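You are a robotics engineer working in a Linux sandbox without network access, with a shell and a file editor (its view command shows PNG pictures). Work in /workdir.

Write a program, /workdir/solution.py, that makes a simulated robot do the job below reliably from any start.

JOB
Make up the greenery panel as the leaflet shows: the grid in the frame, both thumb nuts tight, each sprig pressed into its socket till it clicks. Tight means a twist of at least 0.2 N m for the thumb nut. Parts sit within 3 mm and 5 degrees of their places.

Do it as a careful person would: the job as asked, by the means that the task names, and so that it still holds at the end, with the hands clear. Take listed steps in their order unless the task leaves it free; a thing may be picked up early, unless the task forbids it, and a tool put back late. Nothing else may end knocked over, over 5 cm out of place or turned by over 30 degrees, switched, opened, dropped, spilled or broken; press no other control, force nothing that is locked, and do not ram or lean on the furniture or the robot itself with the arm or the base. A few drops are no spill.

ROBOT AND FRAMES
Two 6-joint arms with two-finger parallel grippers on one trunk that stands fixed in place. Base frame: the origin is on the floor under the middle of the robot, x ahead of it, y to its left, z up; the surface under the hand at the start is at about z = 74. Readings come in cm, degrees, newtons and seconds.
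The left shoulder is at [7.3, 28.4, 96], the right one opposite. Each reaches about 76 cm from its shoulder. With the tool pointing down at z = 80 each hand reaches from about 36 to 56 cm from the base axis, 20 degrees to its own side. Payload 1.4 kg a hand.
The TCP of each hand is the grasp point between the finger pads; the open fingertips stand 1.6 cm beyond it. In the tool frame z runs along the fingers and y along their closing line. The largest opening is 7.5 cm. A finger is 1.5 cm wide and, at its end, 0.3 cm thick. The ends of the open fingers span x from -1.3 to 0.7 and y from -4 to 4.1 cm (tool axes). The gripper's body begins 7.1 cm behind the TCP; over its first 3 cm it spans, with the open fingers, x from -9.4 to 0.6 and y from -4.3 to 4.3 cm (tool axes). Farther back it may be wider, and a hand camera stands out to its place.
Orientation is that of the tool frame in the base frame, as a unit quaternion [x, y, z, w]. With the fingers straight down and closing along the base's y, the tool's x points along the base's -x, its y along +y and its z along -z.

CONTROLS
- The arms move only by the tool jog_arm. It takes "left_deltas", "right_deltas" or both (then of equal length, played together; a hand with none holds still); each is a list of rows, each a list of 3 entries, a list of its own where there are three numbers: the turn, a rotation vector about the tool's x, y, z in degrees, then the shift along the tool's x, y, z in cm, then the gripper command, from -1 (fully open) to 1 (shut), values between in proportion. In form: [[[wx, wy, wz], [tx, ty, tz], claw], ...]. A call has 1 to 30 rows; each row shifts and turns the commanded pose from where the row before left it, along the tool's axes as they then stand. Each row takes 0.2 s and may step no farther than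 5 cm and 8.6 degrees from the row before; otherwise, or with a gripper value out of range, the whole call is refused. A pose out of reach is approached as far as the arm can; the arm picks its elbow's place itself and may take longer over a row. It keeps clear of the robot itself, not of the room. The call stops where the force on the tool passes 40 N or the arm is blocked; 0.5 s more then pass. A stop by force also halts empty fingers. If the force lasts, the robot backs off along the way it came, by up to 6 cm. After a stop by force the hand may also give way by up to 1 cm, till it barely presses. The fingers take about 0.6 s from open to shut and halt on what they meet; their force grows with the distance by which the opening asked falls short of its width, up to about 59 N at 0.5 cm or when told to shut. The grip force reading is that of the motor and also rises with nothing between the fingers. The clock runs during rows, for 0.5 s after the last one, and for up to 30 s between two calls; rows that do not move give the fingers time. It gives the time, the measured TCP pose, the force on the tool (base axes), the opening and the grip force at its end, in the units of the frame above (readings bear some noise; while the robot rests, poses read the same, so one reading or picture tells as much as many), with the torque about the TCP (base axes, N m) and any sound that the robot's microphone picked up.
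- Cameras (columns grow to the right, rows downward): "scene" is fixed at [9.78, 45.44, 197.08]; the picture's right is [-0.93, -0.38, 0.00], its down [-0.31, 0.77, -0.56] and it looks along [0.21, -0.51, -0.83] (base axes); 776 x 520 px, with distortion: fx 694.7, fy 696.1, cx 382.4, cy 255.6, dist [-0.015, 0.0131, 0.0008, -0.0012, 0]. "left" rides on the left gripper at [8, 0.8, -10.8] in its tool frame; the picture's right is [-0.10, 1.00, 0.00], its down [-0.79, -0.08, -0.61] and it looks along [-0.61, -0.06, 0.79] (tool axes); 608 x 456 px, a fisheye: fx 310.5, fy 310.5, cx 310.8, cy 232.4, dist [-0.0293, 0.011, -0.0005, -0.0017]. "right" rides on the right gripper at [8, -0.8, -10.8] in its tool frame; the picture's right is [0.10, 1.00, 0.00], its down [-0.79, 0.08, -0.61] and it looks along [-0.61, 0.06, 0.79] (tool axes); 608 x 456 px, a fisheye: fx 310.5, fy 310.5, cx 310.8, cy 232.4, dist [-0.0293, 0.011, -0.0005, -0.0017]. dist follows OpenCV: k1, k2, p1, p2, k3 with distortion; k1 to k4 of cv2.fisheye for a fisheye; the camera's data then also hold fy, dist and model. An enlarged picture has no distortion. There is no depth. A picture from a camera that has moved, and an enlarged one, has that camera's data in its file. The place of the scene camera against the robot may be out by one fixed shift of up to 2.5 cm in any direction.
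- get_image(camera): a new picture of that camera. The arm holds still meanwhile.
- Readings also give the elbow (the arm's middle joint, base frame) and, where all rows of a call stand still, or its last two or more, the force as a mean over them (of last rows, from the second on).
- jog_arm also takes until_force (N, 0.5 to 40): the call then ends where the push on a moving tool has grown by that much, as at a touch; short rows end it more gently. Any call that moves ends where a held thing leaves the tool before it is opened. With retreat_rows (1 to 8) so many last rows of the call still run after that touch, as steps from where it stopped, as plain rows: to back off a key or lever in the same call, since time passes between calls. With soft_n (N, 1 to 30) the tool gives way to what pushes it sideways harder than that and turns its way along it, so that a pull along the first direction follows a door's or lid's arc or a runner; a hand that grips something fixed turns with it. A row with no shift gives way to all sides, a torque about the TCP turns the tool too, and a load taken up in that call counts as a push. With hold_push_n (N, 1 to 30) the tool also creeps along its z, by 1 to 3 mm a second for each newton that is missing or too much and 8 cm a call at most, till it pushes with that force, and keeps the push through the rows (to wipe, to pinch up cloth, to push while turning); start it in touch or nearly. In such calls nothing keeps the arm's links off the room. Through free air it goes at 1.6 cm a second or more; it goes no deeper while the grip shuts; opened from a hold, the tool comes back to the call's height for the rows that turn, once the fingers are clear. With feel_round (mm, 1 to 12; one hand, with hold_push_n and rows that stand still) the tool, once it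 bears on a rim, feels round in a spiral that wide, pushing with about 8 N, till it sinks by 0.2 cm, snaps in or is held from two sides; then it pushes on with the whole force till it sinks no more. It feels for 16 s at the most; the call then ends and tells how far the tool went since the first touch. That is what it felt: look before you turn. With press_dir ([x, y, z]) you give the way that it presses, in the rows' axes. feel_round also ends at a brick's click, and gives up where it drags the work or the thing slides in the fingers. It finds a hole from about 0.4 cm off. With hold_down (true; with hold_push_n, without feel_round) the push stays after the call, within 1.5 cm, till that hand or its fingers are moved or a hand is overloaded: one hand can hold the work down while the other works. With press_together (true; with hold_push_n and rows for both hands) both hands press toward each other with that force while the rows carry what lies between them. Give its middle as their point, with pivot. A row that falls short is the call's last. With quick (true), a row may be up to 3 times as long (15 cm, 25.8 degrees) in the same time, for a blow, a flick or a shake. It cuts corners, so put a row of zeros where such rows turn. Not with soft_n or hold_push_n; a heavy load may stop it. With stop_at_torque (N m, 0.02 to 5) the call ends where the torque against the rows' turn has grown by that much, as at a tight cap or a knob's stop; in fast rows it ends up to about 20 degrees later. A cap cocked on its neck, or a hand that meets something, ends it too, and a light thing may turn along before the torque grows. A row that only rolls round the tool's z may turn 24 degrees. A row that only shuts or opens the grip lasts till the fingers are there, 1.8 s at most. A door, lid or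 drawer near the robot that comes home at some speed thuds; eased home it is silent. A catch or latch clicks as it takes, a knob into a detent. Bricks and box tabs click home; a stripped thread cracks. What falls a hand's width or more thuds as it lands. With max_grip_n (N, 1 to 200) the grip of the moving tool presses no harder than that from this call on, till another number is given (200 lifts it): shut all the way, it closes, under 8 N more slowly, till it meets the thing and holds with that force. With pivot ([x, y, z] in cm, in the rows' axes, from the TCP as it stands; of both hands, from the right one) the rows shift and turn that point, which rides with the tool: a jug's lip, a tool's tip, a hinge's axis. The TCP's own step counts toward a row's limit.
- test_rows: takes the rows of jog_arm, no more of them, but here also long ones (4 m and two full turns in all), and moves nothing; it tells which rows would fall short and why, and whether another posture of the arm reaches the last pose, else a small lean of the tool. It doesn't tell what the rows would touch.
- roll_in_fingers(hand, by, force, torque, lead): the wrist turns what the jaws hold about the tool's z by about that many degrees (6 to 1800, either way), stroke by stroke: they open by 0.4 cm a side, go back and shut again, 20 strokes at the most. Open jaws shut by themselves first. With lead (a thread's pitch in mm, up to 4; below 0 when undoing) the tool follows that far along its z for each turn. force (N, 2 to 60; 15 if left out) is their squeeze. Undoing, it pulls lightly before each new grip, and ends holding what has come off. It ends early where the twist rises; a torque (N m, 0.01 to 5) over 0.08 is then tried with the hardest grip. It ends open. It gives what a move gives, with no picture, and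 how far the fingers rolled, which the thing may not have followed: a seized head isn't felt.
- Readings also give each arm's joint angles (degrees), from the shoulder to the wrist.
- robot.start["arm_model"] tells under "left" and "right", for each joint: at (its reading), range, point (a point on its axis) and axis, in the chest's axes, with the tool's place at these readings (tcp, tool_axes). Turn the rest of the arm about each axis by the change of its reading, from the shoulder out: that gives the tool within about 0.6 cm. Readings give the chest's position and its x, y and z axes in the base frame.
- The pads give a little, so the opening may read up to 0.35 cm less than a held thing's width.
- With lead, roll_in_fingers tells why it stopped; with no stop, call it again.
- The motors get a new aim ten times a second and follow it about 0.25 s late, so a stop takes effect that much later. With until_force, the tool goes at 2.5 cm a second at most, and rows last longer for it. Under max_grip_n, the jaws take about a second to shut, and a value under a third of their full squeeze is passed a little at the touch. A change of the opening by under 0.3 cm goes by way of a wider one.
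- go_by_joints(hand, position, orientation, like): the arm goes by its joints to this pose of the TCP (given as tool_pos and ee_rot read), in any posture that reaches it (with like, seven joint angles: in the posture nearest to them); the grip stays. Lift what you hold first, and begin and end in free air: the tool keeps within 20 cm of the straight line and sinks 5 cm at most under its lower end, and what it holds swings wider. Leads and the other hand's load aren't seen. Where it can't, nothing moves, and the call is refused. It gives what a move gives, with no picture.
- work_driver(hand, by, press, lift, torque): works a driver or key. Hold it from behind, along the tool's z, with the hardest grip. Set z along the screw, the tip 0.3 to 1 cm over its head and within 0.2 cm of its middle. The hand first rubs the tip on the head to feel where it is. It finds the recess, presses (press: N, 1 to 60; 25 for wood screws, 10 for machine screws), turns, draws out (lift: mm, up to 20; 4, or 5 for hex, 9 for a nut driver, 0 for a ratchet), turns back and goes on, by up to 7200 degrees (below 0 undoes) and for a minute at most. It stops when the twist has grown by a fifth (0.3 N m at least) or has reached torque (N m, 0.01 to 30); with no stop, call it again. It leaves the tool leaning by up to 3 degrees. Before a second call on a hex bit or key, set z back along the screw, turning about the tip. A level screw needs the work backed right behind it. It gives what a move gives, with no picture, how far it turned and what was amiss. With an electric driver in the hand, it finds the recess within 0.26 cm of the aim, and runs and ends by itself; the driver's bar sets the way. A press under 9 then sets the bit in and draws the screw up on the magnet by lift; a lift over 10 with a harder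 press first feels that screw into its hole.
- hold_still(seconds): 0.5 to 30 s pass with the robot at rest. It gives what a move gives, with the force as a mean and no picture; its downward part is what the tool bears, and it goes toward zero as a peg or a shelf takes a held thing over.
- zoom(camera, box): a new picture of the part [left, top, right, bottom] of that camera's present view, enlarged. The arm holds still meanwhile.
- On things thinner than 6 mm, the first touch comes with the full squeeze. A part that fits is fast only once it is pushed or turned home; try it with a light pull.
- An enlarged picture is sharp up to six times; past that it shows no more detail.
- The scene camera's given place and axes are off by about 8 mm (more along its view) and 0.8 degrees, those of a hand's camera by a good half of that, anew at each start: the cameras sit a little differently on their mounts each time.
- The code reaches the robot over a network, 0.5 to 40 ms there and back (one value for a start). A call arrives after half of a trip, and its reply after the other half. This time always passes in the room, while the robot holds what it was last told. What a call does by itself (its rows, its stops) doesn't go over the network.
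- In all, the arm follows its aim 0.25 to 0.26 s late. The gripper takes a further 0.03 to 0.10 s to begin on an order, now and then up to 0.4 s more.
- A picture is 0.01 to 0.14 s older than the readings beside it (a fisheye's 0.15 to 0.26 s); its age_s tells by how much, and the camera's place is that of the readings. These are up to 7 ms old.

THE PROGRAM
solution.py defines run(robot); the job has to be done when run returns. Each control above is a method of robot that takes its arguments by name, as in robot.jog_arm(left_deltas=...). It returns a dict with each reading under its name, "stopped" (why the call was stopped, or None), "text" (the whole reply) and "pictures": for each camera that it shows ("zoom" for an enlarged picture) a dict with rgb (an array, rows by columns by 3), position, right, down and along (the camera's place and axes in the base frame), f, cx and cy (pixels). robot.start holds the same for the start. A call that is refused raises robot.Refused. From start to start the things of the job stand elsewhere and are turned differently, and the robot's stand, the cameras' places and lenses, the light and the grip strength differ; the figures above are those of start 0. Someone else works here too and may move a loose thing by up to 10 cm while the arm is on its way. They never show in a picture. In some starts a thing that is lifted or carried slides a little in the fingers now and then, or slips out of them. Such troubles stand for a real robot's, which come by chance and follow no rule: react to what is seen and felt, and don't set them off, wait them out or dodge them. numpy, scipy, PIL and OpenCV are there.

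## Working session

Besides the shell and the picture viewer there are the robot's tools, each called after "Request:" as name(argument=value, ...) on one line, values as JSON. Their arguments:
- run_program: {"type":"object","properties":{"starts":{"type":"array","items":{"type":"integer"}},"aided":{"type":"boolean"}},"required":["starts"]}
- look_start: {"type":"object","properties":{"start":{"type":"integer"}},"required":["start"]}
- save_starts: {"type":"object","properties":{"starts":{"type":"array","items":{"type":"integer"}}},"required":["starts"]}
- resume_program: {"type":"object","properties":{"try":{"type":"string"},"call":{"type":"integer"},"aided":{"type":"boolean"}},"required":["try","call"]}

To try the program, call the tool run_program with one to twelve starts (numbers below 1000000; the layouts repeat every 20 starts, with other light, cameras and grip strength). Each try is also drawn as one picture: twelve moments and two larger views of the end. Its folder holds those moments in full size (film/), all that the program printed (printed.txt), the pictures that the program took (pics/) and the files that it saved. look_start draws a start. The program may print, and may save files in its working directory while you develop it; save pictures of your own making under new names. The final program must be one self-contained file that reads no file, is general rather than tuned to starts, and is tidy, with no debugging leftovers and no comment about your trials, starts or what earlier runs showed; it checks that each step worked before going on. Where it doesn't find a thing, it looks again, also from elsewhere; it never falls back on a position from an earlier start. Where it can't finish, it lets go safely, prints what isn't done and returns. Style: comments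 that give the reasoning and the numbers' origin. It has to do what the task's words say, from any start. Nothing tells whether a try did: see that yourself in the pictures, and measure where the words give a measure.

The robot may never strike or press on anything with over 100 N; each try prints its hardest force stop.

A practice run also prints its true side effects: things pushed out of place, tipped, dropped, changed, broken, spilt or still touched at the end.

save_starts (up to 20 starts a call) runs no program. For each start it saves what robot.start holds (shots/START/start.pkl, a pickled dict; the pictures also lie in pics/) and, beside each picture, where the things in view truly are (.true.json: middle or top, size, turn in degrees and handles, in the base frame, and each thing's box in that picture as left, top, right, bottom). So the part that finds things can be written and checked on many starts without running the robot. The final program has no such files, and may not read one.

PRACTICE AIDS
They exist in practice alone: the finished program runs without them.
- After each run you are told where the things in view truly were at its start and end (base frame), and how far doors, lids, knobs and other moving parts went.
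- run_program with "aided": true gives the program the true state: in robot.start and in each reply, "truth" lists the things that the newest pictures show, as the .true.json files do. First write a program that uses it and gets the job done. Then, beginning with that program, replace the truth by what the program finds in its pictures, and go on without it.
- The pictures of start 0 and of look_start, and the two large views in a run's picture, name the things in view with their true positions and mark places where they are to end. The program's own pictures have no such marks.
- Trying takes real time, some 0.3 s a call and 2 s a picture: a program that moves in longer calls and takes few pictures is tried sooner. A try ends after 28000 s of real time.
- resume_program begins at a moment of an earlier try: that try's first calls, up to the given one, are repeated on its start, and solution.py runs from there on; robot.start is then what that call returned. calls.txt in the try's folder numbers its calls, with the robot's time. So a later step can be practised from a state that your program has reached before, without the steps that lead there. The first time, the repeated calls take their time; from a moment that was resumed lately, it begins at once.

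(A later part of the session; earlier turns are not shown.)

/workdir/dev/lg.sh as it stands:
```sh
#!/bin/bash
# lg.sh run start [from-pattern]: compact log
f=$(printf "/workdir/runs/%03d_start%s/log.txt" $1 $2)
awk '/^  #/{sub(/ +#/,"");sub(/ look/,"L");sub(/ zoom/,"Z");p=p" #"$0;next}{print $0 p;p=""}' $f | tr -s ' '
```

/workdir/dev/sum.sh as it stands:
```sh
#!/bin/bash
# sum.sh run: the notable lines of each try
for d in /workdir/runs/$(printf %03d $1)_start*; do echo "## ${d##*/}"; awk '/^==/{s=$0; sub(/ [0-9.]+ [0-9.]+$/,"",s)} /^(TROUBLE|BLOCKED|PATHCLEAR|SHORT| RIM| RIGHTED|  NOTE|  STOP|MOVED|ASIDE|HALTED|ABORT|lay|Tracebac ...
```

Request:
run_program(starts=[120,121,122,123,124,125,126,127,128,129])

```text
start 120: the program ran to its end; ended at 1362 s after 914 calls; force stops 0; side effects: none; picture: runs/044_start120/film.png
truly, at the start (base frame, cm): lattice grid middle [33.5, 7.9, 74.9], turned 166.0 degrees; thumb nut middle [52.9, -20.1, 75.0], turned -101.0 degrees; thumb nut middle [45.5, -8.5, 75.0], turned -46.0 degrees; boxwood sprig middle [19.3, -61.2, 76.7], turned 84.0 degrees; purple flower sprig middle [40.7, -46.1, 76.0], turned -112.0 degrees; yellow grass sprig middle [23.2, -24.4, 76.7], turned 147.0 degrees; boxwood sprig middle [43.3, -56.3, 77.1], turned -90.0 degrees; yellow grass sprig middle [43.0, -63.9, 76.7], turned 93.0 degrees; white flower sprig middle [17.7, -51.4, 76.7], turned -16.0 degrees; yellow grass sprig middle [55.3, -51.9, 76.7], turned 165.0 degrees; boxwood sprig middle [22.5, -35.9, 76.7], turned 11.0 degrees; yellow grass sprig middle [27.8, -68.5, 76.8], turned 0.0 degrees; purple flower sprig middle [55.0, -61.3, 76.7], turned 136.0 degrees; boxwood sprig middle [53.0, -42.7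, 76.7], turned -97.0 degrees; sprig holder middle [35.2, -53.0, 74.8], turned -90.0 degrees; purple tier middle [25.7, -75.0, 76.5], turned -90.0 degrees
truly, at the end (base frame, cm): lattice grid middle [39.1, -27.9, 75.8], turned 89.0 degrees; thumb nut middle [39.1, -39.2, 76.7], turned -138.0 degrees; thumb nut middle [39.3, -16.8, 76.7], turned 34.0 degrees; boxwood sprig middle [45.1, -17.8, 78.3], turned -127.0 degrees; purple flower sprig middle [33.2, -31.3, 78.3], turned -165.0 degrees; yellow grass sprig middle [45.0, -31.4, 78.3], turned 88.0 degrees; boxwood sprig middle [33.1, -38.1, 78.3], turned 80.0 degrees; yellow grass sprig middle [39.1, -34.7, 78.3], turned -108.0 degrees; white flower sprig middle [39.1, -27.9, 78.3], turned 83.0 degrees; yellow grass sprig middle [33.3, -24.5, 78.3], turned 89.0 degrees; boxwood sprig middle [33.3, -17.7, 78.3], turned 70.0 degrees; yellow grass sprig middle [39.2, -21.1, 78.3], turned -116.0 degrees; purple flower sprig middle [45.1, -24.6, 78.3], turned 106.0 degrees; boxwood sprig middle [44.9, -38.2, 78.3], turned -47.0 degrees; brown box right back ear middle [21.5, 46.0, 74.1], turned to 0.0 degrees (shut 90.0, open 0.0); brown box right lid wing middle [22.5, 34.9, 74.1], turned to 0.0 degrees (shut 90.0, open 0.0)
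truly, parts that move: brown box lid flap turns from 90 (shut) to 0 (open) degrees: 0 at the start, 0 to 0 on the way, 0 at the end; brown box right lid wing turns from 90 (shut) to 0 (open) degrees: 0 at the start, 0 to 0 on the way, 0 at the end; brown box lid turns from 90 (shut) to 0 (open) degrees: 0 at the start, 0 to 0 on the way, 0 at the end; brown box left lid wing turns from 90 (shut) to 0 (open) degrees: 0 at the start, 0 to 0 on the way, 0 at the end; brown box back wall turns from 90 (shut) to 0 (open) degrees: -0 at the start, -0 to -0 on the way, -0 at the end; brown box right back ear turns from 90 (shut) to 0 (open) degrees: 0 at the start, 0 to 0 on the way, 0 at the end
The panel is made up.

start 121: the program ran to its end; ended at 1243 s after 825 calls; force stops 0; side effects: none; picture: runs/044_start121/film.png
truly, at the start (base frame, cm): lattice grid middle [36.9, 7.1, 74.9], turned -143.0 degrees; thumb nut middle [21.1, -45.9, 75.0], turned 174.0 degrees; thumb nut middle [57.3, -31.0, 75.0], turned -90.0 degrees; boxwood sprig middle [34.5, -58.0, 76.7], turned -152.0 degrees; purple flower sprig middle [36.0, -43.3, 76.8], turned -135.0 degrees; yellow grass sprig middle [26.7, -44.7, 77.1], turned -90.0 degrees; boxwood sprig middle [58.2, -58.5, 76.7], turned 65.0 degrees; yellow grass sprig middle [42.9, -51.3, 77.1], turned -90.0 degrees; white flower sprig middle [25.8, -20.0, 76.7], turned 79.0 degrees; yellow grass sprig middle [64.7, -45.8, 76.7], turned -45.0 degrees; boxwood sprig middle [26.7, -51.3, 77.1], turned -90.0 degrees; yellow grass sprig middle [27.1, -28.2, 76.7], turned -141.0 degrees; purple flower sprig middle [49.4, -59.2, 76.7], turned 111.0 degrees; boxwood sprig middle [55.8, -42.7, 76.7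], turned 60.0 degrees; sprig holder middle [40.2, -48.0, 74.8], turned -90.0 degrees; wall frame middle [44.2, -23.0, 75.3], turned -90.0 degrees
truly, at the end (base frame, cm): lattice grid middle [44.2, -23.0, 75.8], turned 90.0 degrees; thumb nut middle [44.3, -11.8, 76.7], turned -54.0 degrees; thumb nut middle [44.1, -34.2, 76.7], turned -158.0 degrees; boxwood sprig middle [50.1, -12.8, 78.3], turned -22.0 degrees; purple flower sprig middle [38.2, -26.4, 78.3], turned -96.0 degrees; yellow grass sprig middle [44.2, -16.2, 78.3], turned -90.0 degrees; boxwood sprig middle [38.2, -33.2, 78.3], turned 165.0 degrees; yellow grass sprig middle [38.3, -19.6, 78.3], turned 0.0 degrees; white flower sprig middle [44.2, -23.0, 78.3], turned 60.0 degrees; yellow grass sprig middle [44.1, -29.8, 78.3], turned 34.0 degrees; boxwood sprig middle [38.3, -12.8, 78.3], turned 21.0 degrees; yellow grass sprig middle [50.0, -26.4, 78.3], turned -51.0 degrees; purple flower sprig middle [50.1, -19.6, 78.3], turned -159.0 degrees; boxwood sprig middle [50.0, -33.2, 78.3], turned 41.0 degrees; brown box right lid wing middle [27.5, 39.9, 74.1], turned to 0.0 degrees (shut 90.0, open 0.0); brown box right back ear middle [26.5, 51.0, 74.1], turned to 0.0 degrees (shut 90.0, open 0.0)
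truly, parts that move: brown box lid flap turns from 90 (shut) to 0 (open) degrees: 0 at the start, 0 to 0 on the way, 0 at the end; brown box right lid wing turns from 90 (shut) to 0 (open) degrees: 0 at the start, 0 to 0 on the way, 0 at the end; brown box right back ear turns from 90 (shut) to 0 (open) degrees: 0 at the start, 0 to 0 on the way, 0 at the end
The panel is made up.

start 122: the program ran to its end; ended at 1169 s after 774 calls; force stops 0; side effects: none; picture: runs/044_start122/film.png
truly, at the start (base frame, cm): lattice grid middle [47.6, 14.4, 74.9], turned 4.0 degrees; thumb nut middle [25.6, -16.8, 75.0], turned 49.0 degrees; thumb nut middle [26.8, -30.5, 75.0], turned 127.0 degrees; boxwood sprig middle [34.9, -57.5, 76.7], turned 102.0 degrees; purple flower sprig middle [25.1, -59.5, 76.7], turned -110.0 degrees; yellow grass sprig middle [30.7, -23.5, 76.7], turned -174.0 degrees; boxwood sprig middle [58.2, -38.5, 76.7], turned -91.0 degrees; yellow grass sprig middle [22.5, -44.6, 76.7], turned -154.0 degrees; white flower sprig middle [36.4, -42.0, 76.7], turned 114.0 degrees; yellow grass sprig middle [57.6, -46.5, 76.7], turned -77.0 degrees; boxwood sprig middle [26.7, -51.3, 77.1], turned -90.0 degrees; yellow grass sprig middle [23.5, -36.6, 76.7], turned 12.0 degrees; purple flower sprig middle [47.9, -58.7, 76.7], turned 26.0 degrees; boxwood sprig middle [59.7, -52.9, 76.7], turned -4.0 degrees; sprig holder middle [40.2, -48.0, 74.8], turned -90.0 degrees; wall frame middle [44.2, -23.0, 75.3], turned -90.0 degrees
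truly, at the end (base frame, cm): lattice grid middle [44.2, -22.9, 75.8], turned -90.0 degrees; thumb nut middle [44.2, -34.2, 76.7], turned 74.0 degrees; thumb nut middle [44.3, -11.8, 76.7], turned -131.0 degrees; boxwood sprig middle [50.2, -12.7, 78.3], turned -129.0 degrees; purple flower sprig middle [38.3, -26.3, 78.3], turned -10.0 degrees; yellow grass sprig middle [38.3, -19.5, 78.3], turned -154.0 degrees; boxwood sprig middle [50.1, -33.1, 78.3], turned -21.0 degrees; yellow grass sprig middle [44.3, -16.1, 78.3], turned 36.0 degrees; white flower sprig middle [44.2, -22.9, 78.3], turned 173.0 degrees; yellow grass sprig middle [44.2, -29.7, 78.3], turned -36.0 degrees; boxwood sprig middle [38.3, -33.1, 78.3], turned 90.0 degrees; yellow grass sprig middle [50.1, -26.3, 78.3], turned 121.0 degrees; purple flower sprig middle [50.1, -19.5, 78.3], turned 125.0 degrees; boxwood sprig middle [38.4, -12.7, 78.3], turned 26.0 degrees; brown box right lid wing middle [27.5, 39.9, 74.1], turned to 0.0 degrees (shut 90.0, open 0.0); brown box right back ear middle [26.5, 51.0, 74.1], turned to 0.0 degrees (shut 90.0, open 0.0)
truly, parts that move: brown box lid flap turns from 90 (shut) to 0 (open) degrees: 0 at the start, 0 to 0 on the way, 0 at the end; brown box right lid wing turns from 90 (shut) to 0 (open) degrees: 0 at the start, 0 to 0 on the way, 0 at the end; brown box lid turns from 90 (shut) to 0 (open) degrees: 0 at the start, 0 to 0 on the way, 0 at the end; brown box back wall turns from 90 (shut) to 0 (open) degrees: -0 at the start, -0 to -0 on the way, -0 at the end; brown box right back ear turns from 90 (shut) to 0 (open) degrees: 0 at the start, 0 to 0 on the way, 0 at the end
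The panel is made up.

start 123: the program ran to its end; ended at 747 s after 524 calls; force stops 0; side effects: none; picture: runs/044_start123/film.png
truly, at the start (base frame, cm): lattice grid middle [47.7, 7.2, 74.9], turned 1.0 degrees; thumb nut middle [39.6, -9.7, 75.0], turned -117.0 degrees; thumb nut middle [28.8, -33.5, 75.0], turned -34.0 degrees; boxwood sprig middle [44.2, -64.9, 76.7], turned -80.0 degrees; purple flower sprig middle [37.6, -46.9, 76.2], turned 36.0 degrees; yellow grass sprig middle [30.8, -47.0, 76.7], turned -117.0 degrees; boxwood sprig middle [29.7, -39.6, 76.7], turned 114.0 degrees; yellow grass sprig middle [62.5, -63.4, 76.7], turned 127.0 degrees; white flower sprig middle [34.8, -20.9, 76.7], turned -107.0 degrees; yellow grass sprig middle [70.1, -54.7, 76.7], turned -46.0 degrees; boxwood sprig middle [30.0, -27.8, 76.7], turned 99.0 degrees; yellow grass sprig middle [42.5, -56.3, 77.1], turned -90.0 degrees; purple flower sprig middle [37.7, -63.3, 76.7], turned 95.0 degrees; boxwood sprig middle [28.7, -62.3, 76.7], turned -160.0 degrees; wall frame middle [49.2, -28.0, 75.3], turned -90.0 degrees; sprig holder middle [45.2, -53.0, 74.8], turned -90.0 degrees
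truly, at the end (base frame, cm): lattice grid middle [49.2, -27.9, 75.8], turned -90.0 degrees; thumb nut middle [39.6, -9.7, 75.0], turned -117.0 degrees; thumb nut middle [49.2, -16.7, 76.7], turned 48.0 degrees; boxwood sprig middle [44.2, -64.9, 76.7], turned -80.0 degrees; purple flower sprig middle [37.6, -46.9, 76.2], turned 36.0 degrees; yellow grass sprig middle [30.8, -47.0, 76.7], turned -117.0 degrees; boxwood sprig middle [29.7, -39.6, 76.7], turned 114.0 degrees; yellow grass sprig middle [62.5, -63.4, 76.7], turned 127.0 degrees; white flower sprig middle [34.8, -20.9, 76.7], turned -107.0 degrees; yellow grass sprig middle [70.1, -54.7, 76.7], turned -46.0 degrees; boxwood sprig middle [33.0, -33.8, 76.2], turned 23.0 degrees; yellow grass sprig middle [42.5, -56.3, 77.1], turned -90.0 degrees; purple flower sprig middle [37.7, -63.3, 76.7], turned 95.0 degrees; boxwood sprig middle [28.7, -62.3, 76.7], turned -160.0 degrees; brown box right back ear middle [31.5, 46.0, 74.1], turned to 0.0 degrees (shut 90.0, open 0.0); brown box right side middle [31.5, 57.2, 74.1], turned to -0.0 degrees (shut 90.0, open 0.0)
truly, parts that move: brown box lid flap turns from 90 (shut) to 0 (open) degrees: 0 at the start, 0 to 0 on the way, 0 at the end; brown box right lid wing turns from 90 (shut) to 0 (open) degrees: 0 at the start, 0 to 0 on the way, 0 at the end; brown box lid turns from 90 (shut) to 0 (open) degrees: 0 at the start, 0 to 0 on the way, 0 at the end; brown box back wall turns from 90 (shut) to 0 (open) degrees: -0 at the start, -0 to -0 on the way, -0 at the end; brown box right side turns from 90 (shut) to 0 (open) degrees: -0 at the start, -0 to -0 on the way, -0 at the end; brown box right back ear turns from 90 (shut) to 0 (open) degrees: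 0 at the start, 0 to 0 on the way, 0 at the end
thumb nut 2: a thumb nut is nowhere to be seen
thumb nut 2: a thumb nut is nowhere to be seen
thumb nut 2: a thumb nut is nowhere to be seen
thumb nut 2: a thumb nut is nowhere to be seen
thumb nut 2: a thumb nut is nowhere to be seen
thumb nut 2: a thumb nut is nowhere to be seen
Not done: thumb nut 2, white sprig 1, yellow sprig 1, yellow sprig 2, yellow sprig 3, yellow sprig 4, purple sprig 1, purple sprig 2, boxwood sprig 1, boxwood sprig 2, boxwood sprig 3, boxwood sprig 4, the last check

start 124: the program ran to its end; ended at 1725 s after 1122 calls; force stops 0; side effects: none; picture: runs/044_start124/film.png
truly, at the start (base frame, cm): lattice grid middle [47.8, 20.0, 74.9], turned -2.0 degrees; thumb nut middle [27.7, 4.4, 75.0], turned -120.0 degrees; thumb nut middle [28.7, -15.1, 75.0], turned 155.0 degrees; boxwood sprig middle [32.1, -36.3, 77.1], turned -90.0 degrees; purple flower sprig middle [42.9, -29.7, 77.1], turned -90.0 degrees; yellow grass sprig middle [24.3, -38.0, 76.7], turned -32.0 degrees; boxwood sprig middle [48.3, -36.3, 77.1], turned -90.0 degrees; yellow grass sprig middle [31.9, -26.4, 76.7], turned 3.0 degrees; white flower sprig middle [23.5, -23.0, 76.7], turned -16.0 degrees; yellow grass sprig middle [57.0, -36.0, 76.7], turned 29.0 degrees; boxwood sprig middle [34.7, -45.3, 76.7], turned 178.0 degrees; yellow grass sprig middle [37.5, -36.3, 77.1], turned -90.0 degrees; purple flower sprig middle [46.5, -43.8, 76.7], turned -71.0 degrees; boxwood sprig middle [48.3, -29.7, 77.1], turned -90.0 degrees; sprig holder middle [40.2, -33.0, 74.8], turned -90.0 degrees; wall frame middle [44.2, -8.0, 75.3], turned -90.0 degrees
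truly, at the end (base frame, cm): lattice grid middle [44.2, -7.9, 75.8], turned 90.0 degrees; thumb nut middle [44.3, 3.2, 76.7], turned -23.0 degrees; thumb nut middle [44.1, -19.2, 76.7], turned 127.0 degrees; boxwood sprig middle [38.2, -18.1, 78.3], turned 90.0 degrees; purple flower sprig middle [38.3, -11.3, 78.3], turned -50.0 degrees; yellow grass sprig middle [44.2, -14.7, 78.3], turned -32.0 degrees; boxwood sprig middle [50.0, -18.1, 78.3], turned -40.0 degrees; yellow grass sprig middle [50.1, -11.3, 78.3], turned 102.0 degrees; white flower sprig middle [44.2, -7.9, 78.3], turned -96.0 degrees; yellow grass sprig middle [44.3, -1.1, 78.3], turned 88.0 degrees; boxwood sprig middle [50.2, 2.3, 78.3], turned 150.0 degrees; yellow grass sprig middle [38.3, -4.5, 78.3], turned -59.0 degrees; purple flower sprig middle [50.1, -4.5, 78.3], turned 100.0 degrees; boxwood sprig middle [38.4, 2.3, 78.3], turned 49.0 degrees; purple tier middle [30.7, -55.0, 76.5], turned -90.0 degrees; brown box right lid wing middle [27.5, 54.9, 74.1], turned to 0.0 degrees (shut 90.0, open 0.0)
truly, parts that move: brown box lid flap turns from 90 (shut) to 0 (open) degrees: 0 at the start, 0 to 0 on the way, 0 at the end; brown box right lid wing turns from 90 (shut) to 0 (open) degrees: 0 at the start, 0 to 0 on the way, 0 at the end
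thumb nut 1: the thumb nut does not go into place
thumb nut 1: the thumb nut does not go into place
The panel is made up.

start 125: the program ran to its end; ended at 1252 s after 848 calls; force stops 0; side effects: none; picture: runs/044_start125/film.png
truly, at the start (base frame, cm): lattice grid middle [40.8, 16.5, 74.9], turned -1.0 degrees; thumb nut middle [24.3, 3.8, 75.0], turned 56.0 degrees; thumb nut middle [26.3, -12.1, 75.0], turned -153.0 degrees; boxwood sprig middle [32.1, -41.3, 77.1], turned -90.0 degrees; purple flower sprig middle [27.9, -19.9, 76.7], turned 27.0 degrees; yellow grass sprig middle [27.0, -49.9, 76.7], turned -20.0 degrees; boxwood sprig middle [62.0, -45.2, 76.7], turned 88.0 degrees; yellow grass sprig middle [42.7, -43.6, 76.7], turned -54.0 degrees; white flower sprig middle [37.5, -34.7, 77.1], turned -90.0 degrees; yellow grass sprig middle [56.5, -36.2, 76.7], turned 168.0 degrees; boxwood sprig middle [24.0, -29.7, 76.7], turned 170.0 degrees; yellow grass sprig middle [34.1, -49.7, 76.7], turned 66.0 degrees; purple flower sprig middle [32.1, -34.7, 77.1], turned -90.0 degrees; boxwood sprig middle [44.9, -32.1, 76.7], turned -112.0 degrees; sprig holder middle [40.2, -38.0, 74.8], turned -90.0 degrees; wall frame middle [44.2, -13.0, 75.3], turned -90.0 degrees
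truly, at the end (base frame, cm): lattice grid middle [44.2, -12.9, 75.8], turned -90.0 degrees; thumb nut middle [44.1, -1.7, 76.7], turned 107.0 degrees; thumb nut middle [36.0, 9.8, 75.0], turned -26.0 degrees; boxwood sprig middle [32.1, -41.3, 77.1], turned -90.0 degrees; purple flower sprig middle [27.9, -19.9, 76.7], turned 27.0 degrees; yellow grass sprig middle [27.0, -49.9, 76.7], turned -20.0 degrees; boxwood sprig middle [62.0, -45.2, 76.7], turned 88.0 degrees; yellow grass sprig middle [42.7, -43.6, 76.7], turned -54.0 degrees; white flower sprig middle [37.5, -34.7, 77.1], turned -90.0 degrees; yellow grass sprig middle [56.5, -36.2, 76.7], turned 168.0 degrees; boxwood sprig middle [24.0, -29.7, 76.7], turned 170.0 degrees; yellow grass sprig middle [34.1, -49.7, 76.7], turned 66.0 degrees; purple flower sprig middle [32.1, -34.7, 77.1], turned -90.0 degrees; boxwood sprig middle [44.9, -32.1, 76.7], turned -112.0 degrees; brown box right lid wing middle [27.5, 49.9, 74.1], turned to 0.0 degrees (shut 90.0, open 0.0); brown box lid flap middle [37.2, 40.0, 74.1], turned to 0.0 degrees (shut 90.0, open 0.0)
truly, parts that move: brown box lid flap turns from 90 (shut) to 0 (open) degrees: 0 at the start, 0 to 0 on the way, 0 at the end; brown box right lid wing turns from 90 (shut) to 0 (open) degrees: 0 at the start, 0 to 0 on the way, 0 at the end
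thumb nut 1: what the right hand held has slipped out
thumb nut 1: the nut went down beside its stud
thumb nut 2: the nut is not on its stud
thumb nut 2: the nut went down beside its stud
thumb nut 2: the nut went down beside its stud
thumb nut 2: the nut went down beside its stud
thumb nut 2: the nut went down beside its stud
thumb nut 2: the nut went down beside its stud
Not done: thumb nut 2, white sprig 1, yellow sprig 1, yellow sprig 2, yellow sprig 3, yellow sprig 4, purple sprig 1, purple sprig 2, boxwood sprig 1, boxwood sprig 2, boxwood sprig 3, boxwood sprig 4, the last check

start 126: the program ran to its end; ended at 1210 s after 804 calls; force stops 0; side effects: none; picture: runs/044_start126/film.png
truly, at the start (base frame, cm): lattice grid middle [33.3, 9.9, 74.9], turned 77.0 degrees; thumb nut middle [30.8, -34.1, 75.0], turned -83.0 degrees; thumb nut middle [27.7, -11.3, 75.0], turned -160.0 degrees; boxwood sprig middle [31.8, -48.6, 77.1], turned -92.0 degrees; purple flower sprig middle [42.8, -42.3, 77.1], turned -92.0 degrees; yellow grass sprig middle [30.0, -23.9, 76.7], turned -118.0 degrees; boxwood sprig middle [62.3, -55.2, 76.7], turned -146.0 degrees; yellow grass sprig middle [25.0, -34.8, 76.7], turned 87.0 degrees; white flower sprig middle [31.4, -56.0, 76.7], turned -107.0 degrees; yellow grass sprig middle [52.5, -54.0, 76.7], turned 85.0 degrees; boxwood sprig middle [23.2, -56.3, 76.7], turned 155.0 degrees; yellow grass sprig middle [39.0, -57.5, 76.7], turned -174.0 degrees; purple flower sprig middle [32.0, -42.0, 77.1], turned -92.0 degrees; boxwood sprig middle [48.2, -42.5, 77.1], turned -92.0 degrees; purple tier middle [30.7, -70.0, 76.5], turned -90.0 degrees; drawer divider middle [43.2, -70.0, 76.1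], turned -90.0 degrees
truly, at the end (base frame, cm): lattice grid middle [44.2, -22.9, 75.8], turned 89.0 degrees; thumb nut middle [44.1, -34.2, 76.7], turned -84.0 degrees; thumb nut middle [44.3, -11.8, 76.7], turned -96.0 degrees; boxwood sprig middle [50.0, -33.2, 78.3], turned -43.0 degrees; purple flower sprig middle [50.2, -19.6, 78.3], turned -120.0 degrees; yellow grass sprig middle [38.4, -19.4, 78.3], turned -99.0 degrees; boxwood sprig middle [38.2, -33.0, 78.3], turned -66.0 degrees; yellow grass sprig middle [50.1, -26.4, 78.3], turned -163.0 degrees; white flower sprig middle [44.2, -22.9, 78.3], turned -27.0 degrees; yellow grass sprig middle [44.1, -29.7, 78.3], turned -136.0 degrees; boxwood sprig middle [50.2, -12.8, 78.3], turned -76.0 degrees; yellow grass sprig middle [44.3, -16.1, 78.3], turned 15.0 degrees; purple flower sprig middle [38.3, -26.2, 78.3], turned 179.0 degrees; boxwood sprig middle [38.4, -12.6, 78.3], turned -71.0 degrees; brown box lid middle [37.2, 40.2, 74.1], turned to 0.0 degrees (shut 90.0, open 0.0); sprig holder middle [40.0, -45.6, 74.8], turned -92.0 degrees
truly, parts that move: brown box lid flap turns from 90 (shut) to 0 (open) degrees: 0 at the start, 0 to 0 on the way, 0 at the end; brown box right lid wing turns from 90 (shut) to 0 (open) degrees: 0 at the start, 0 to 0 on the way, 0 at the end; brown box lid turns from 90 (shut) to 0 (open) degrees: 0 at the start, 0 to 0 on the way, 0 at the end; brown box back wall turns from 90 (shut) to 0 (open) degrees: -0 at the start, -0 to -0 on the way, -0 at the end; brown box right back ear turns from 90 (shut) to 0 (open) degrees: 0 at the start, 0 to 0 on the way, 0 at the end
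The panel is made up.

start 127: the program ran to its end; ended at 1456 s after 1013 calls; force stops 0; side effects: none; picture: runs/044_start127/film.png
truly, at the start (base frame, cm): lattice grid middle [47.3, 21.6, 74.9], turned -4.0 degrees; thumb nut middle [62.9, -11.0, 75.0], turned -10.0 degrees; thumb nut middle [32.3, 3.1, 75.0], turned 17.0 degrees; boxwood sprig middle [51.9, -43.0, 76.7], turned -165.0 degrees; purple flower sprig middle [70.8, -38.8, 76.7], turned 139.0 degrees; yellow grass sprig middle [31.7, -29.7, 77.1], turned -90.0 degrees; boxwood sprig middle [53.3, -36.3, 77.1], turned -90.0 degrees; yellow grass sprig middle [47.9, -36.3, 77.1], turned -90.0 degrees; white flower sprig middle [37.1, -44.2, 76.7], turned -85.0 degrees; yellow grass sprig middle [71.1, -32.8, 76.7], turned 101.0 degrees; boxwood sprig middle [43.7, -44.7, 76.7], turned 6.0 degrees; yellow grass sprig middle [33.1, -21.5, 76.7], turned 153.0 degrees; purple flower sprig middle [30.4, -41.6, 76.7], turned -27.0 degrees; boxwood sprig middle [51.9, -26.9, 76.7], turned 53.0 degrees; wall frame middle [49.2, -8.0, 75.3], turned -90.0 degrees; purple tier middle [35.7, -55.0, 76.5], turned -90.0 degrees
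truly, at the end (base frame, cm): lattice grid middle [49.2, -7.9, 75.8], turned -91.0 degrees; thumb nut middle [49.1, -19.2, 76.7], turned 12.0 degrees; thumb nut middle [49.3, 3.2, 76.7], turned -145.0 degrees; boxwood sprig middle [55.0, -18.1, 78.3], turned -65.0 degrees; purple flower sprig middle [43.3, -11.2, 78.3], turned -172.0 degrees; yellow grass sprig middle [55.1, -11.3, 78.3], turned 9.0 degrees; boxwood sprig middle [43.2, -18.0, 78.3], turned 49.0 degrees; yellow grass sprig middle [49.2, -14.7, 78.3], turned -7.0 degrees; white flower sprig middle [49.2, -7.9, 78.3], turned 5.0 degrees; yellow grass sprig middle [43.4, -4.4, 78.3], turned -66.0 degrees; boxwood sprig middle [55.2, 2.3, 78.3], turned 145.0 degrees; yellow grass sprig middle [49.3, -1.1, 78.3], turned -87.0 degrees; purple flower sprig middle [55.2, -4.5, 78.3], turned 133.0 degrees; boxwood sprig middle [43.4, 2.4, 78.3], turned 15.0 degrees; brown box right lid wing middle [32.5, 54.9, 74.1], turned to 0.0 degrees (shut 90.0, open 0.0); purple tier middle [35.7, -55.0, 76.5], turned -90.0 degrees
truly, parts that move: brown box lid flap turns from 90 (shut) to 0 (open) degrees: 0 at the start, 0 to 0 on the way, 0 at the end; brown box right lid wing turns from 90 (shut) to 0 (open) degrees: 0 at the start, 0 to 0 on the way, 0 at the end; brown box lid turns from 90 (shut) to 0 (open) degrees: 0 at the start, 0 to 0 on the way, 0 at the end
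boxwood sprig 2: the boxwood sprig does not click
The panel is made up.

start 128: the program ran to its end; ended at 1374 s after 914 calls; force stops 0; side effects: none; picture: runs/044_start128/film.png
truly, at the start (base frame, cm): lattice grid middle [47.7, 14.0, 74.9], turned 156.0 degrees; thumb nut middle [28.2, -7.3, 75.0], turned 143.0 degrees; thumb nut middle [32.5, -15.7, 75.0], turned -111.0 degrees; boxwood sprig middle [35.8, -52.0, 76.7], turned -176.0 degrees; purple flower sprig middle [47.9, -39.7, 77.1], turned -90.0 degrees; yellow grass sprig middle [52.6, -55.2, 76.7], turned -6.0 degrees; boxwood sprig middle [60.7, -55.1, 76.7], turned 123.0 degrees; yellow grass sprig middle [26.1, -42.2, 76.7], turned -70.0 degrees; white flower sprig middle [32.6, -30.7, 76.8], turned 150.0 degrees; yellow grass sprig middle [64.6, -42.6, 76.7], turned 86.0 degrees; boxwood sprig middle [28.8, -51.1, 76.7], turned -124.0 degrees; yellow grass sprig middle [30.2, -27.6, 76.7], turned -23.0 degrees; purple flower sprig middle [44.1, -54.6, 76.7], turned -55.0 degrees; boxwood sprig middle [63.1, -24.5, 76.7], turned -167.0 degrees; sprig holder middle [45.2, -43.0, 74.8], turned -90.0 degrees; wall frame middle [49.2, -18.0, 75.3], turned -90.0 degrees
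truly, at the end (base frame, cm): lattice grid middle [49.2, -18.0, 75.8], turned 90.0 degrees; thumb nut middle [49.3, -6.8, 76.7], turned -143.0 degrees; thumb nut middle [49.1, -29.2, 76.7], turned -99.0 degrees; boxwood sprig middle [55.2, -7.8, 78.3], turned 5.0 degrees; purple flower sprig middle [43.3, -21.3, 78.3], turned -60.0 degrees; yellow grass sprig middle [55.1, -21.4, 78.3], turned 94.0 degrees; boxwood sprig middle [43.3, -28.1, 78.3], turned 123.0 degrees; yellow grass sprig middle [49.3, -11.2, 78.3], turned -40.0 degrees; white flower sprig middle [49.2, -18.0, 78.3], turned -35.0 degrees; yellow grass sprig middle [43.4, -14.5, 78.3], turned 97.0 degrees; boxwood sprig middle [43.4, -7.7, 78.3], turned 56.0 degrees; yellow grass sprig middle [49.2, -24.8, 78.3], turned 126.0 degrees; purple flower sprig middle [55.2, -14.6, 78.3], turned 65.0 degrees; boxwood sprig middle [55.1, -28.2, 78.3], turned -176.0 degrees; brown box right lid wing middle [32.5, 44.9, 74.1], turned to 0.0 degrees (shut 90.0, open 0.0); brown box right back ear middle [31.5, 56.0, 74.1], turned to 0.0 degrees (shut 90.0, open 0.0)
truly, parts that move: brown box lid flap turns from 90 (shut) to 0 (open) degrees: 0 at the start, 0 to 0 on the way, 0 at the end; brown box right lid wing turns from 90 (shut) to 0 (open) degrees: 0 at the start, 0 to 0 on the way, 0 at the end; brown box lid turns from 90 (shut) to 0 (open) degrees: 0 at the start, 0 to 0 on the way, 0 at the end; brown box right back ear turns from 90 (shut) to 0 (open) degrees: 0 at the start, 0 to 0 on the way, 0 at the end
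The panel is made up.

start 129: the program ran to its end; ended at 1164 s after 759 calls; force stops 0; side effects: none; picture: runs/044_start129/film.png
truly, at the start (base frame, cm): lattice grid middle [39.3, 23.4, 74.9], turned 7.0 degrees; thumb nut middle [24.4, -4.1, 75.0], turned 35.0 degrees; thumb nut middle [30.9, -10.5, 75.0], turned 115.0 degrees; boxwood sprig middle [32.1, -31.3, 77.1], turned -90.0 degrees; purple flower sprig middle [45.5, -22.4, 76.7], turned 71.0 degrees; yellow grass sprig middle [24.7, -27.6, 76.6], turned 114.0 degrees; boxwood sprig middle [51.4, -33.6, 76.7], turned 102.0 degrees; yellow grass sprig middle [42.9, -31.3, 77.1], turned -90.0 degrees; white flower sprig middle [41.6, -38.9, 76.7], turned -156.0 degrees; yellow grass sprig middle [53.7, -24.7, 77.1], turned -90.0 degrees; boxwood sprig middle [23.2, -39.0, 76.7], turned -46.0 degrees; yellow grass sprig middle [66.3, -25.0, 76.7], turned 87.0 degrees; purple flower sprig middle [34.1, -21.9, 76.7], turned 142.0 degrees; boxwood sprig middle [33.0, -38.6, 76.7], turned -110.0 degrees; wall frame middle [44.2, -3.0, 75.3], turned -90.0 degrees; sprig holder middle [40.2, -28.0, 74.8], turned -90.0 degrees
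truly, at the end (base frame, cm): lattice grid middle [44.2, -2.9, 75.8], turned -90.0 degrees; thumb nut middle [44.1, -14.1, 76.7], turned -21.0 degrees; thumb nut middle [44.2, 8.3, 76.7], turned -141.0 degrees; boxwood sprig middle [38.2, -13.1, 78.3], turned 80.0 degrees; purple flower sprig middle [50.1, 0.4, 78.3], turned -149.0 degrees; yellow grass sprig middle [50.1, -6.4, 78.3], turned 87.0 degrees; boxwood sprig middle [50.1, 7.2, 78.3], turned -118.0 degrees; yellow grass sprig middle [44.1, -9.7, 78.3], turned -1.0 degrees; white flower sprig middle [44.2, -2.9, 78.3], turned -6.0 degrees; yellow grass sprig middle [38.3, 0.5, 78.3], turned -80.0 degrees; boxwood sprig middle [38.3, 7.3, 78.3], turned 114.0 degrees; yellow grass sprig middle [44.2, 3.9, 78.3], turned 126.0 degrees; purple flower sprig middle [38.3, -6.3, 78.3], turned -128.0 degrees; boxwood sprig middle [50.0, -13.2, 78.3], turned 10.0 degrees; purple tier middle [30.7, -50.0, 76.5], turned -90.0 degrees; brown box lid flap middle [37.2, 50.0, 74.1], turned to 0.0 degrees (shut 90.0, open 0.0)
truly, parts that move: brown box lid flap turns from 90 (shut) to 0 (open) degrees: 0 at the start, 0 to 0 on the way, 0 at the end; brown box right lid wing turns from 90 (shut) to 0 (open) degrees: 0 at the start, 0 to 0 on the way, 0 at the end; brown box lid turns from 90 (shut) to 0 (open) degrees: 0 at the start, 0 to 0 on the way, 0 at the end
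The panel is made up.
```

```bash
cd /workdir; cp -r src dev/src_044; dev/sum.sh 44; dev/lg.sh 44 123 | head -120
```

```text
## 044_start120
== yellow sprig 2: lay
== yellow sprig 4: MOVED lay
## 044_start121
== thumb nut 2: RIM
## 044_start122
== boxwood sprig 1: MOVED
## 044_start123
== thumb nut 1: RIM
== thumb nut 2: <TROUBLE a thumb nut is nowhere to be seen>
== thumb nut 2: <TROUBLE a thumb nut is nowhere to be seen>
== thumb nut 2: <TROUBLE a thumb nut is nowhere to be seen>
== thumb nut 2: <TROUBLE a thumb nut is nowhere to be seen>
== thumb nut 2: <TROUBLE a thumb nut is nowhere to be seen>
== thumb nut 2: <TROUBLE a thumb nut is nowhere to be seen>
## 044_start124
== thumb nut 1: RIM RIM RIM RIM RIM <TROUBLE the thumb nut does not go into place> lay
== thumb nut 1: RIM RIM RIM RIM RIM <TROUBLE the thumb nut does not go into place> lay
== boxwood sprig 1: MOVED lay
## 044_start125
== thumb nut 1: < STOP 126 stopped in row 15 (right hand): the held thing left the tool; the commanded pose is now the measured one> <TROUBLE what the right hand held has slipped out>
== thumb nut 1: <TROUBLE the nut went down beside its stud> lay
== thumb nut 1: MOVED
== thumb nut 2: lay < NOTE 482 right hand out of reach, approached as far as the arm can: row 2 (row 2: joint 4 at its end (1 is at the shoulder); sho> < NOTE 483 right hand out of reach, approached as far as the arm can: row 1 (row 1: joint 4 at its end (1 is at the shoulder); sho> < NOTE 486 right hand out of reach, approached as far as the arm can: row 1 (row 1: joint 4 at its end (1 is at the shoulder); sho> < NOTE 492 right hand out of reach, approached as far as the arm can: row 2 (row 2: joint 4 at its end (1 is at the shoulder); sho> <TROUBLE the nut is not on its stud>
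== thumb nut 2: MOVED <TROUBLE the nut went down beside its stud> lay
== thumb nut 2: <TROUBLE the nut went down beside its stud> lay
== thumb nut 2: <TROUBLE the nut went down beside its stud> lay
== thumb nut 2: <TROUBLE the nut went down beside its stud> lay
== thumb nut 2: <TROUBLE the nut went down beside its stud> lay
## 044_start126
== thumb nut 1: MOVED
## 044_start127
== yellow sprig 4: lay
== boxwood sprig 1: RIM
== boxwood sprig 2: MOVED <TROUBLE the boxwood sprig does not click> lay
## 044_start128
== white sprig 1: ASIDE lay lay
== boxwood sprig 1: RIM
== boxwood sprig 4: < RIGHTED False>
## 044_start129
== finding the parts 0.0 0.0
heads thumb nut [0.82 0.51 0.49 0.49] #3L #6L #9L #12L #15L #18L #21L #24L #27L #30L #33L #36L #39L #42L
heads white sprig [0.68 0.48 0.45]
heads yellow sprig [0.92 0.9 0.79 0.74 0.47]
heads purple sprig [0.89 0.77 0.52 0.51]
heads boxwood sprig [0.92 0.91 0.84 0.81]
checkpoint 15 call 42
== the grid in the frame 20.3 43.1
eyes [35.61 9.73 0.06 35.24 12.71 0.02] #46L
study 0.93 [-0.24 0.09 -0.16 0.09 -0.2 0.14] #49L
study 0.81 [ 0.01 0.24 0.01 0.17 -0.11 0.05] #52L
study 0.73 [ 0.3 0.93 -0.6 0.02 -0.16 -0.14] #56L
study 0.83 [ 0.47 0.21 -0.19 -0.26 0.19 -0.09] #60L
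held 431 0.84 [-0.3 0.11 -0.06 -0.01 -0.1 -0.02] #64L #69L #75L
held 435 0.72 [-0. -0.03 0.02 -0.01 0. -0. ] #78Z #79Z #80L
studs 59 0.53 [ 0. 0. -0. 0.05 -0.11 0. ]
settled [0.18 0.02 0.1 ] [0.1 0.07 2.09]
held 455 0.74 [ 0.03 -0.03 -0. 0. 0. -0. ] #86Z #87Z #88L
studs 85 0.76 [ 0. 0. 0. -0.01 0.03 0. ]
settled [-0.05 -0.01 -0.07] [-0.03 -0. 2.09]
left [0.05 0.01 0.05] [0.8, 0.7, 1.0] None
eyes [11.31 0.02 0.92 11.13 0.06 0.94] #100L
checkpoint 14 call 100
== thumb nut 1 20.3 138.1
study 0.67 [ 0.18 -0.01 -0.26 -0.17 -0.02 0. ] #103L #106L #110L #113L
study 0.7 [-0.04 -0.1 -0.25 0.06 -0.05 -0.02]
study 0.7 [-0.13 0.03 0.29 0.23 0.02 0.01]
study 0.69 [-0.06 0.15 0.32 0.07 0.12 -0.02]
located thumb nut [ 28.31 -33.93 75.48] [0. 0. 1.] 0.94 #116L #117Z #120L #121Z
plan 2.43 right [ 0.59 -0. 0.81]
take 0.83 [-0.01 0.1 -0.07] #125Z
take 0.82 [ 0.04 0.09 -0.12] #127Z
gap 2.24 [ 0.16 -0.04 0.89]
 inhand 29 0.59 [-0.02 0.53 0. -0.11 0.01 -0.09] #131Z
 inhand 8 0.32 [-0. 0.58 0. 0.03 0. 0.1 ]
 inhand 18 0.51 [ 0.01 -1.75 0. 0. 0. 0.15]
 inhand 26 0.58 [-0.02 10.95 0. -0.16 0.01 0.03]
 inhand 29 0.59 [-0.01 1.01 0. -0.09 0.01 -0.12]
 inhand 27 0.54 [ 0.02 -9.35 0. -0.11 0.01 -0.06]
 inhand 27 0.56 [ 0.06 2.4 0. -0.09 0.02 0.02]
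 inhand 26 0.54 [ 0.04 -11.42 0. -0.11 0.02 0.05]
 OTHER 29 0.59 0.48
 inhand 44 0.85 [-0.01 -1.49 0. 0.25 -0.01 0.19] #134Z
 grid 190 0.57 [ 0. 0.04 0.11 -0.05 0.07 -0. ] #135L
 sunk [-0.03 0.03 0.09] [-1.1, -1.5, 7.2]
 felt [-0.12 0.03 0.04] [-3.3, -0.5, 4.0]
 RIM 0.09
 inhand 43 0.86 [-0.08 -1.75 0. 0.03 0. -0.08] #146Z
 grid 205 0.59 [-0.02 -0.03 0.16 -0.03 0.14 0.06] #147L
 sunk [-0.02 0.1 -0.62] [-7.0, -3.2, 10.2]
started 16 [-4.0, -2.8, 2.3] [-0.03 -0.22 -0.59]
stroke 27 [-0.1 0.18 -0.98]
 turned 208 [1.9, 0.0, 6.4] 0.01 2.41 False
 turned 416 [-4.6, -1.6, 0.1] 0.04 2.28 False
 turned 624 [-3.8, -1.5, 0.0] 0.04 2.41 False
 turned 832 [-0.5, 0.0, 3.9] 0.06 2.28 False
 turned 1040 [-4.1, -2.0, 0.2] 0.05 2.41 False
 turned 1248 [-4.1, -0.6, 0.4] 0.07 2.28 False
 turned 1456 [-5.0, -1.3, 0.5] 0.06 2.38 False
 turned 1664 [-1.0, -0.8, 0.1] 0.02 2.31 False
 turned 1872 [-4.3, -1.3, 0.9] 0.09 2.34 False
 turned 2080 [2.0, 0.8, 3.6] 0.04 2.31 False
 turned 2288 [-3.0, 0.9, 0.1] -0.03 2.38 True
twist [0, 0.3, 0.34, 0.36, 0.39, 0.41]
checkpoint 13 call 221
== thumb nut 2 20.3 394.5
TROUBLE a thumb nut is nowhere to be seen #228L #231L #234L #237L #240L #243L #246L #254L #257L #260L #263L #266L #269L #272L
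== thumb nut 2 431.3 456.2
TROUBLE a thumb nut is nowhere to be seen #279L #282L #285L #288L #291L #294L #297L #304L #307L #310L #313L #316L #319L #322L
== thumb nut 2 488.9 513.2
TROUBLE a thumb nut is nowhere to be seen #329L #332L #335L #338L #341L #344L #347L #354L #357L #360L #363L #366L #369L #372L
== thumb nut 2 546.4 571.3
TROUBLE a thumb nut is nowhere to be seen #379L #382L #385L #388L #391L #394L #397L #404L #407L #410L #413L #416L #419L #422L
== thumb nut 2 603.5 628.0
TROUBLE a thumb nut is nowhere to be seen #429L #432L #435L #438L #441L #444L #447L #454L #457L #460L #463L #466L #469L #472L
== thumb nut 2 660.8 685.5
TROUBLE a thumb nut is nowhere to be seen #479L #482L #485L #488L #491L #494L #497L #504L #507L #510L #513L #516L #519L #522L
== drawing back 717.5 742.4
```

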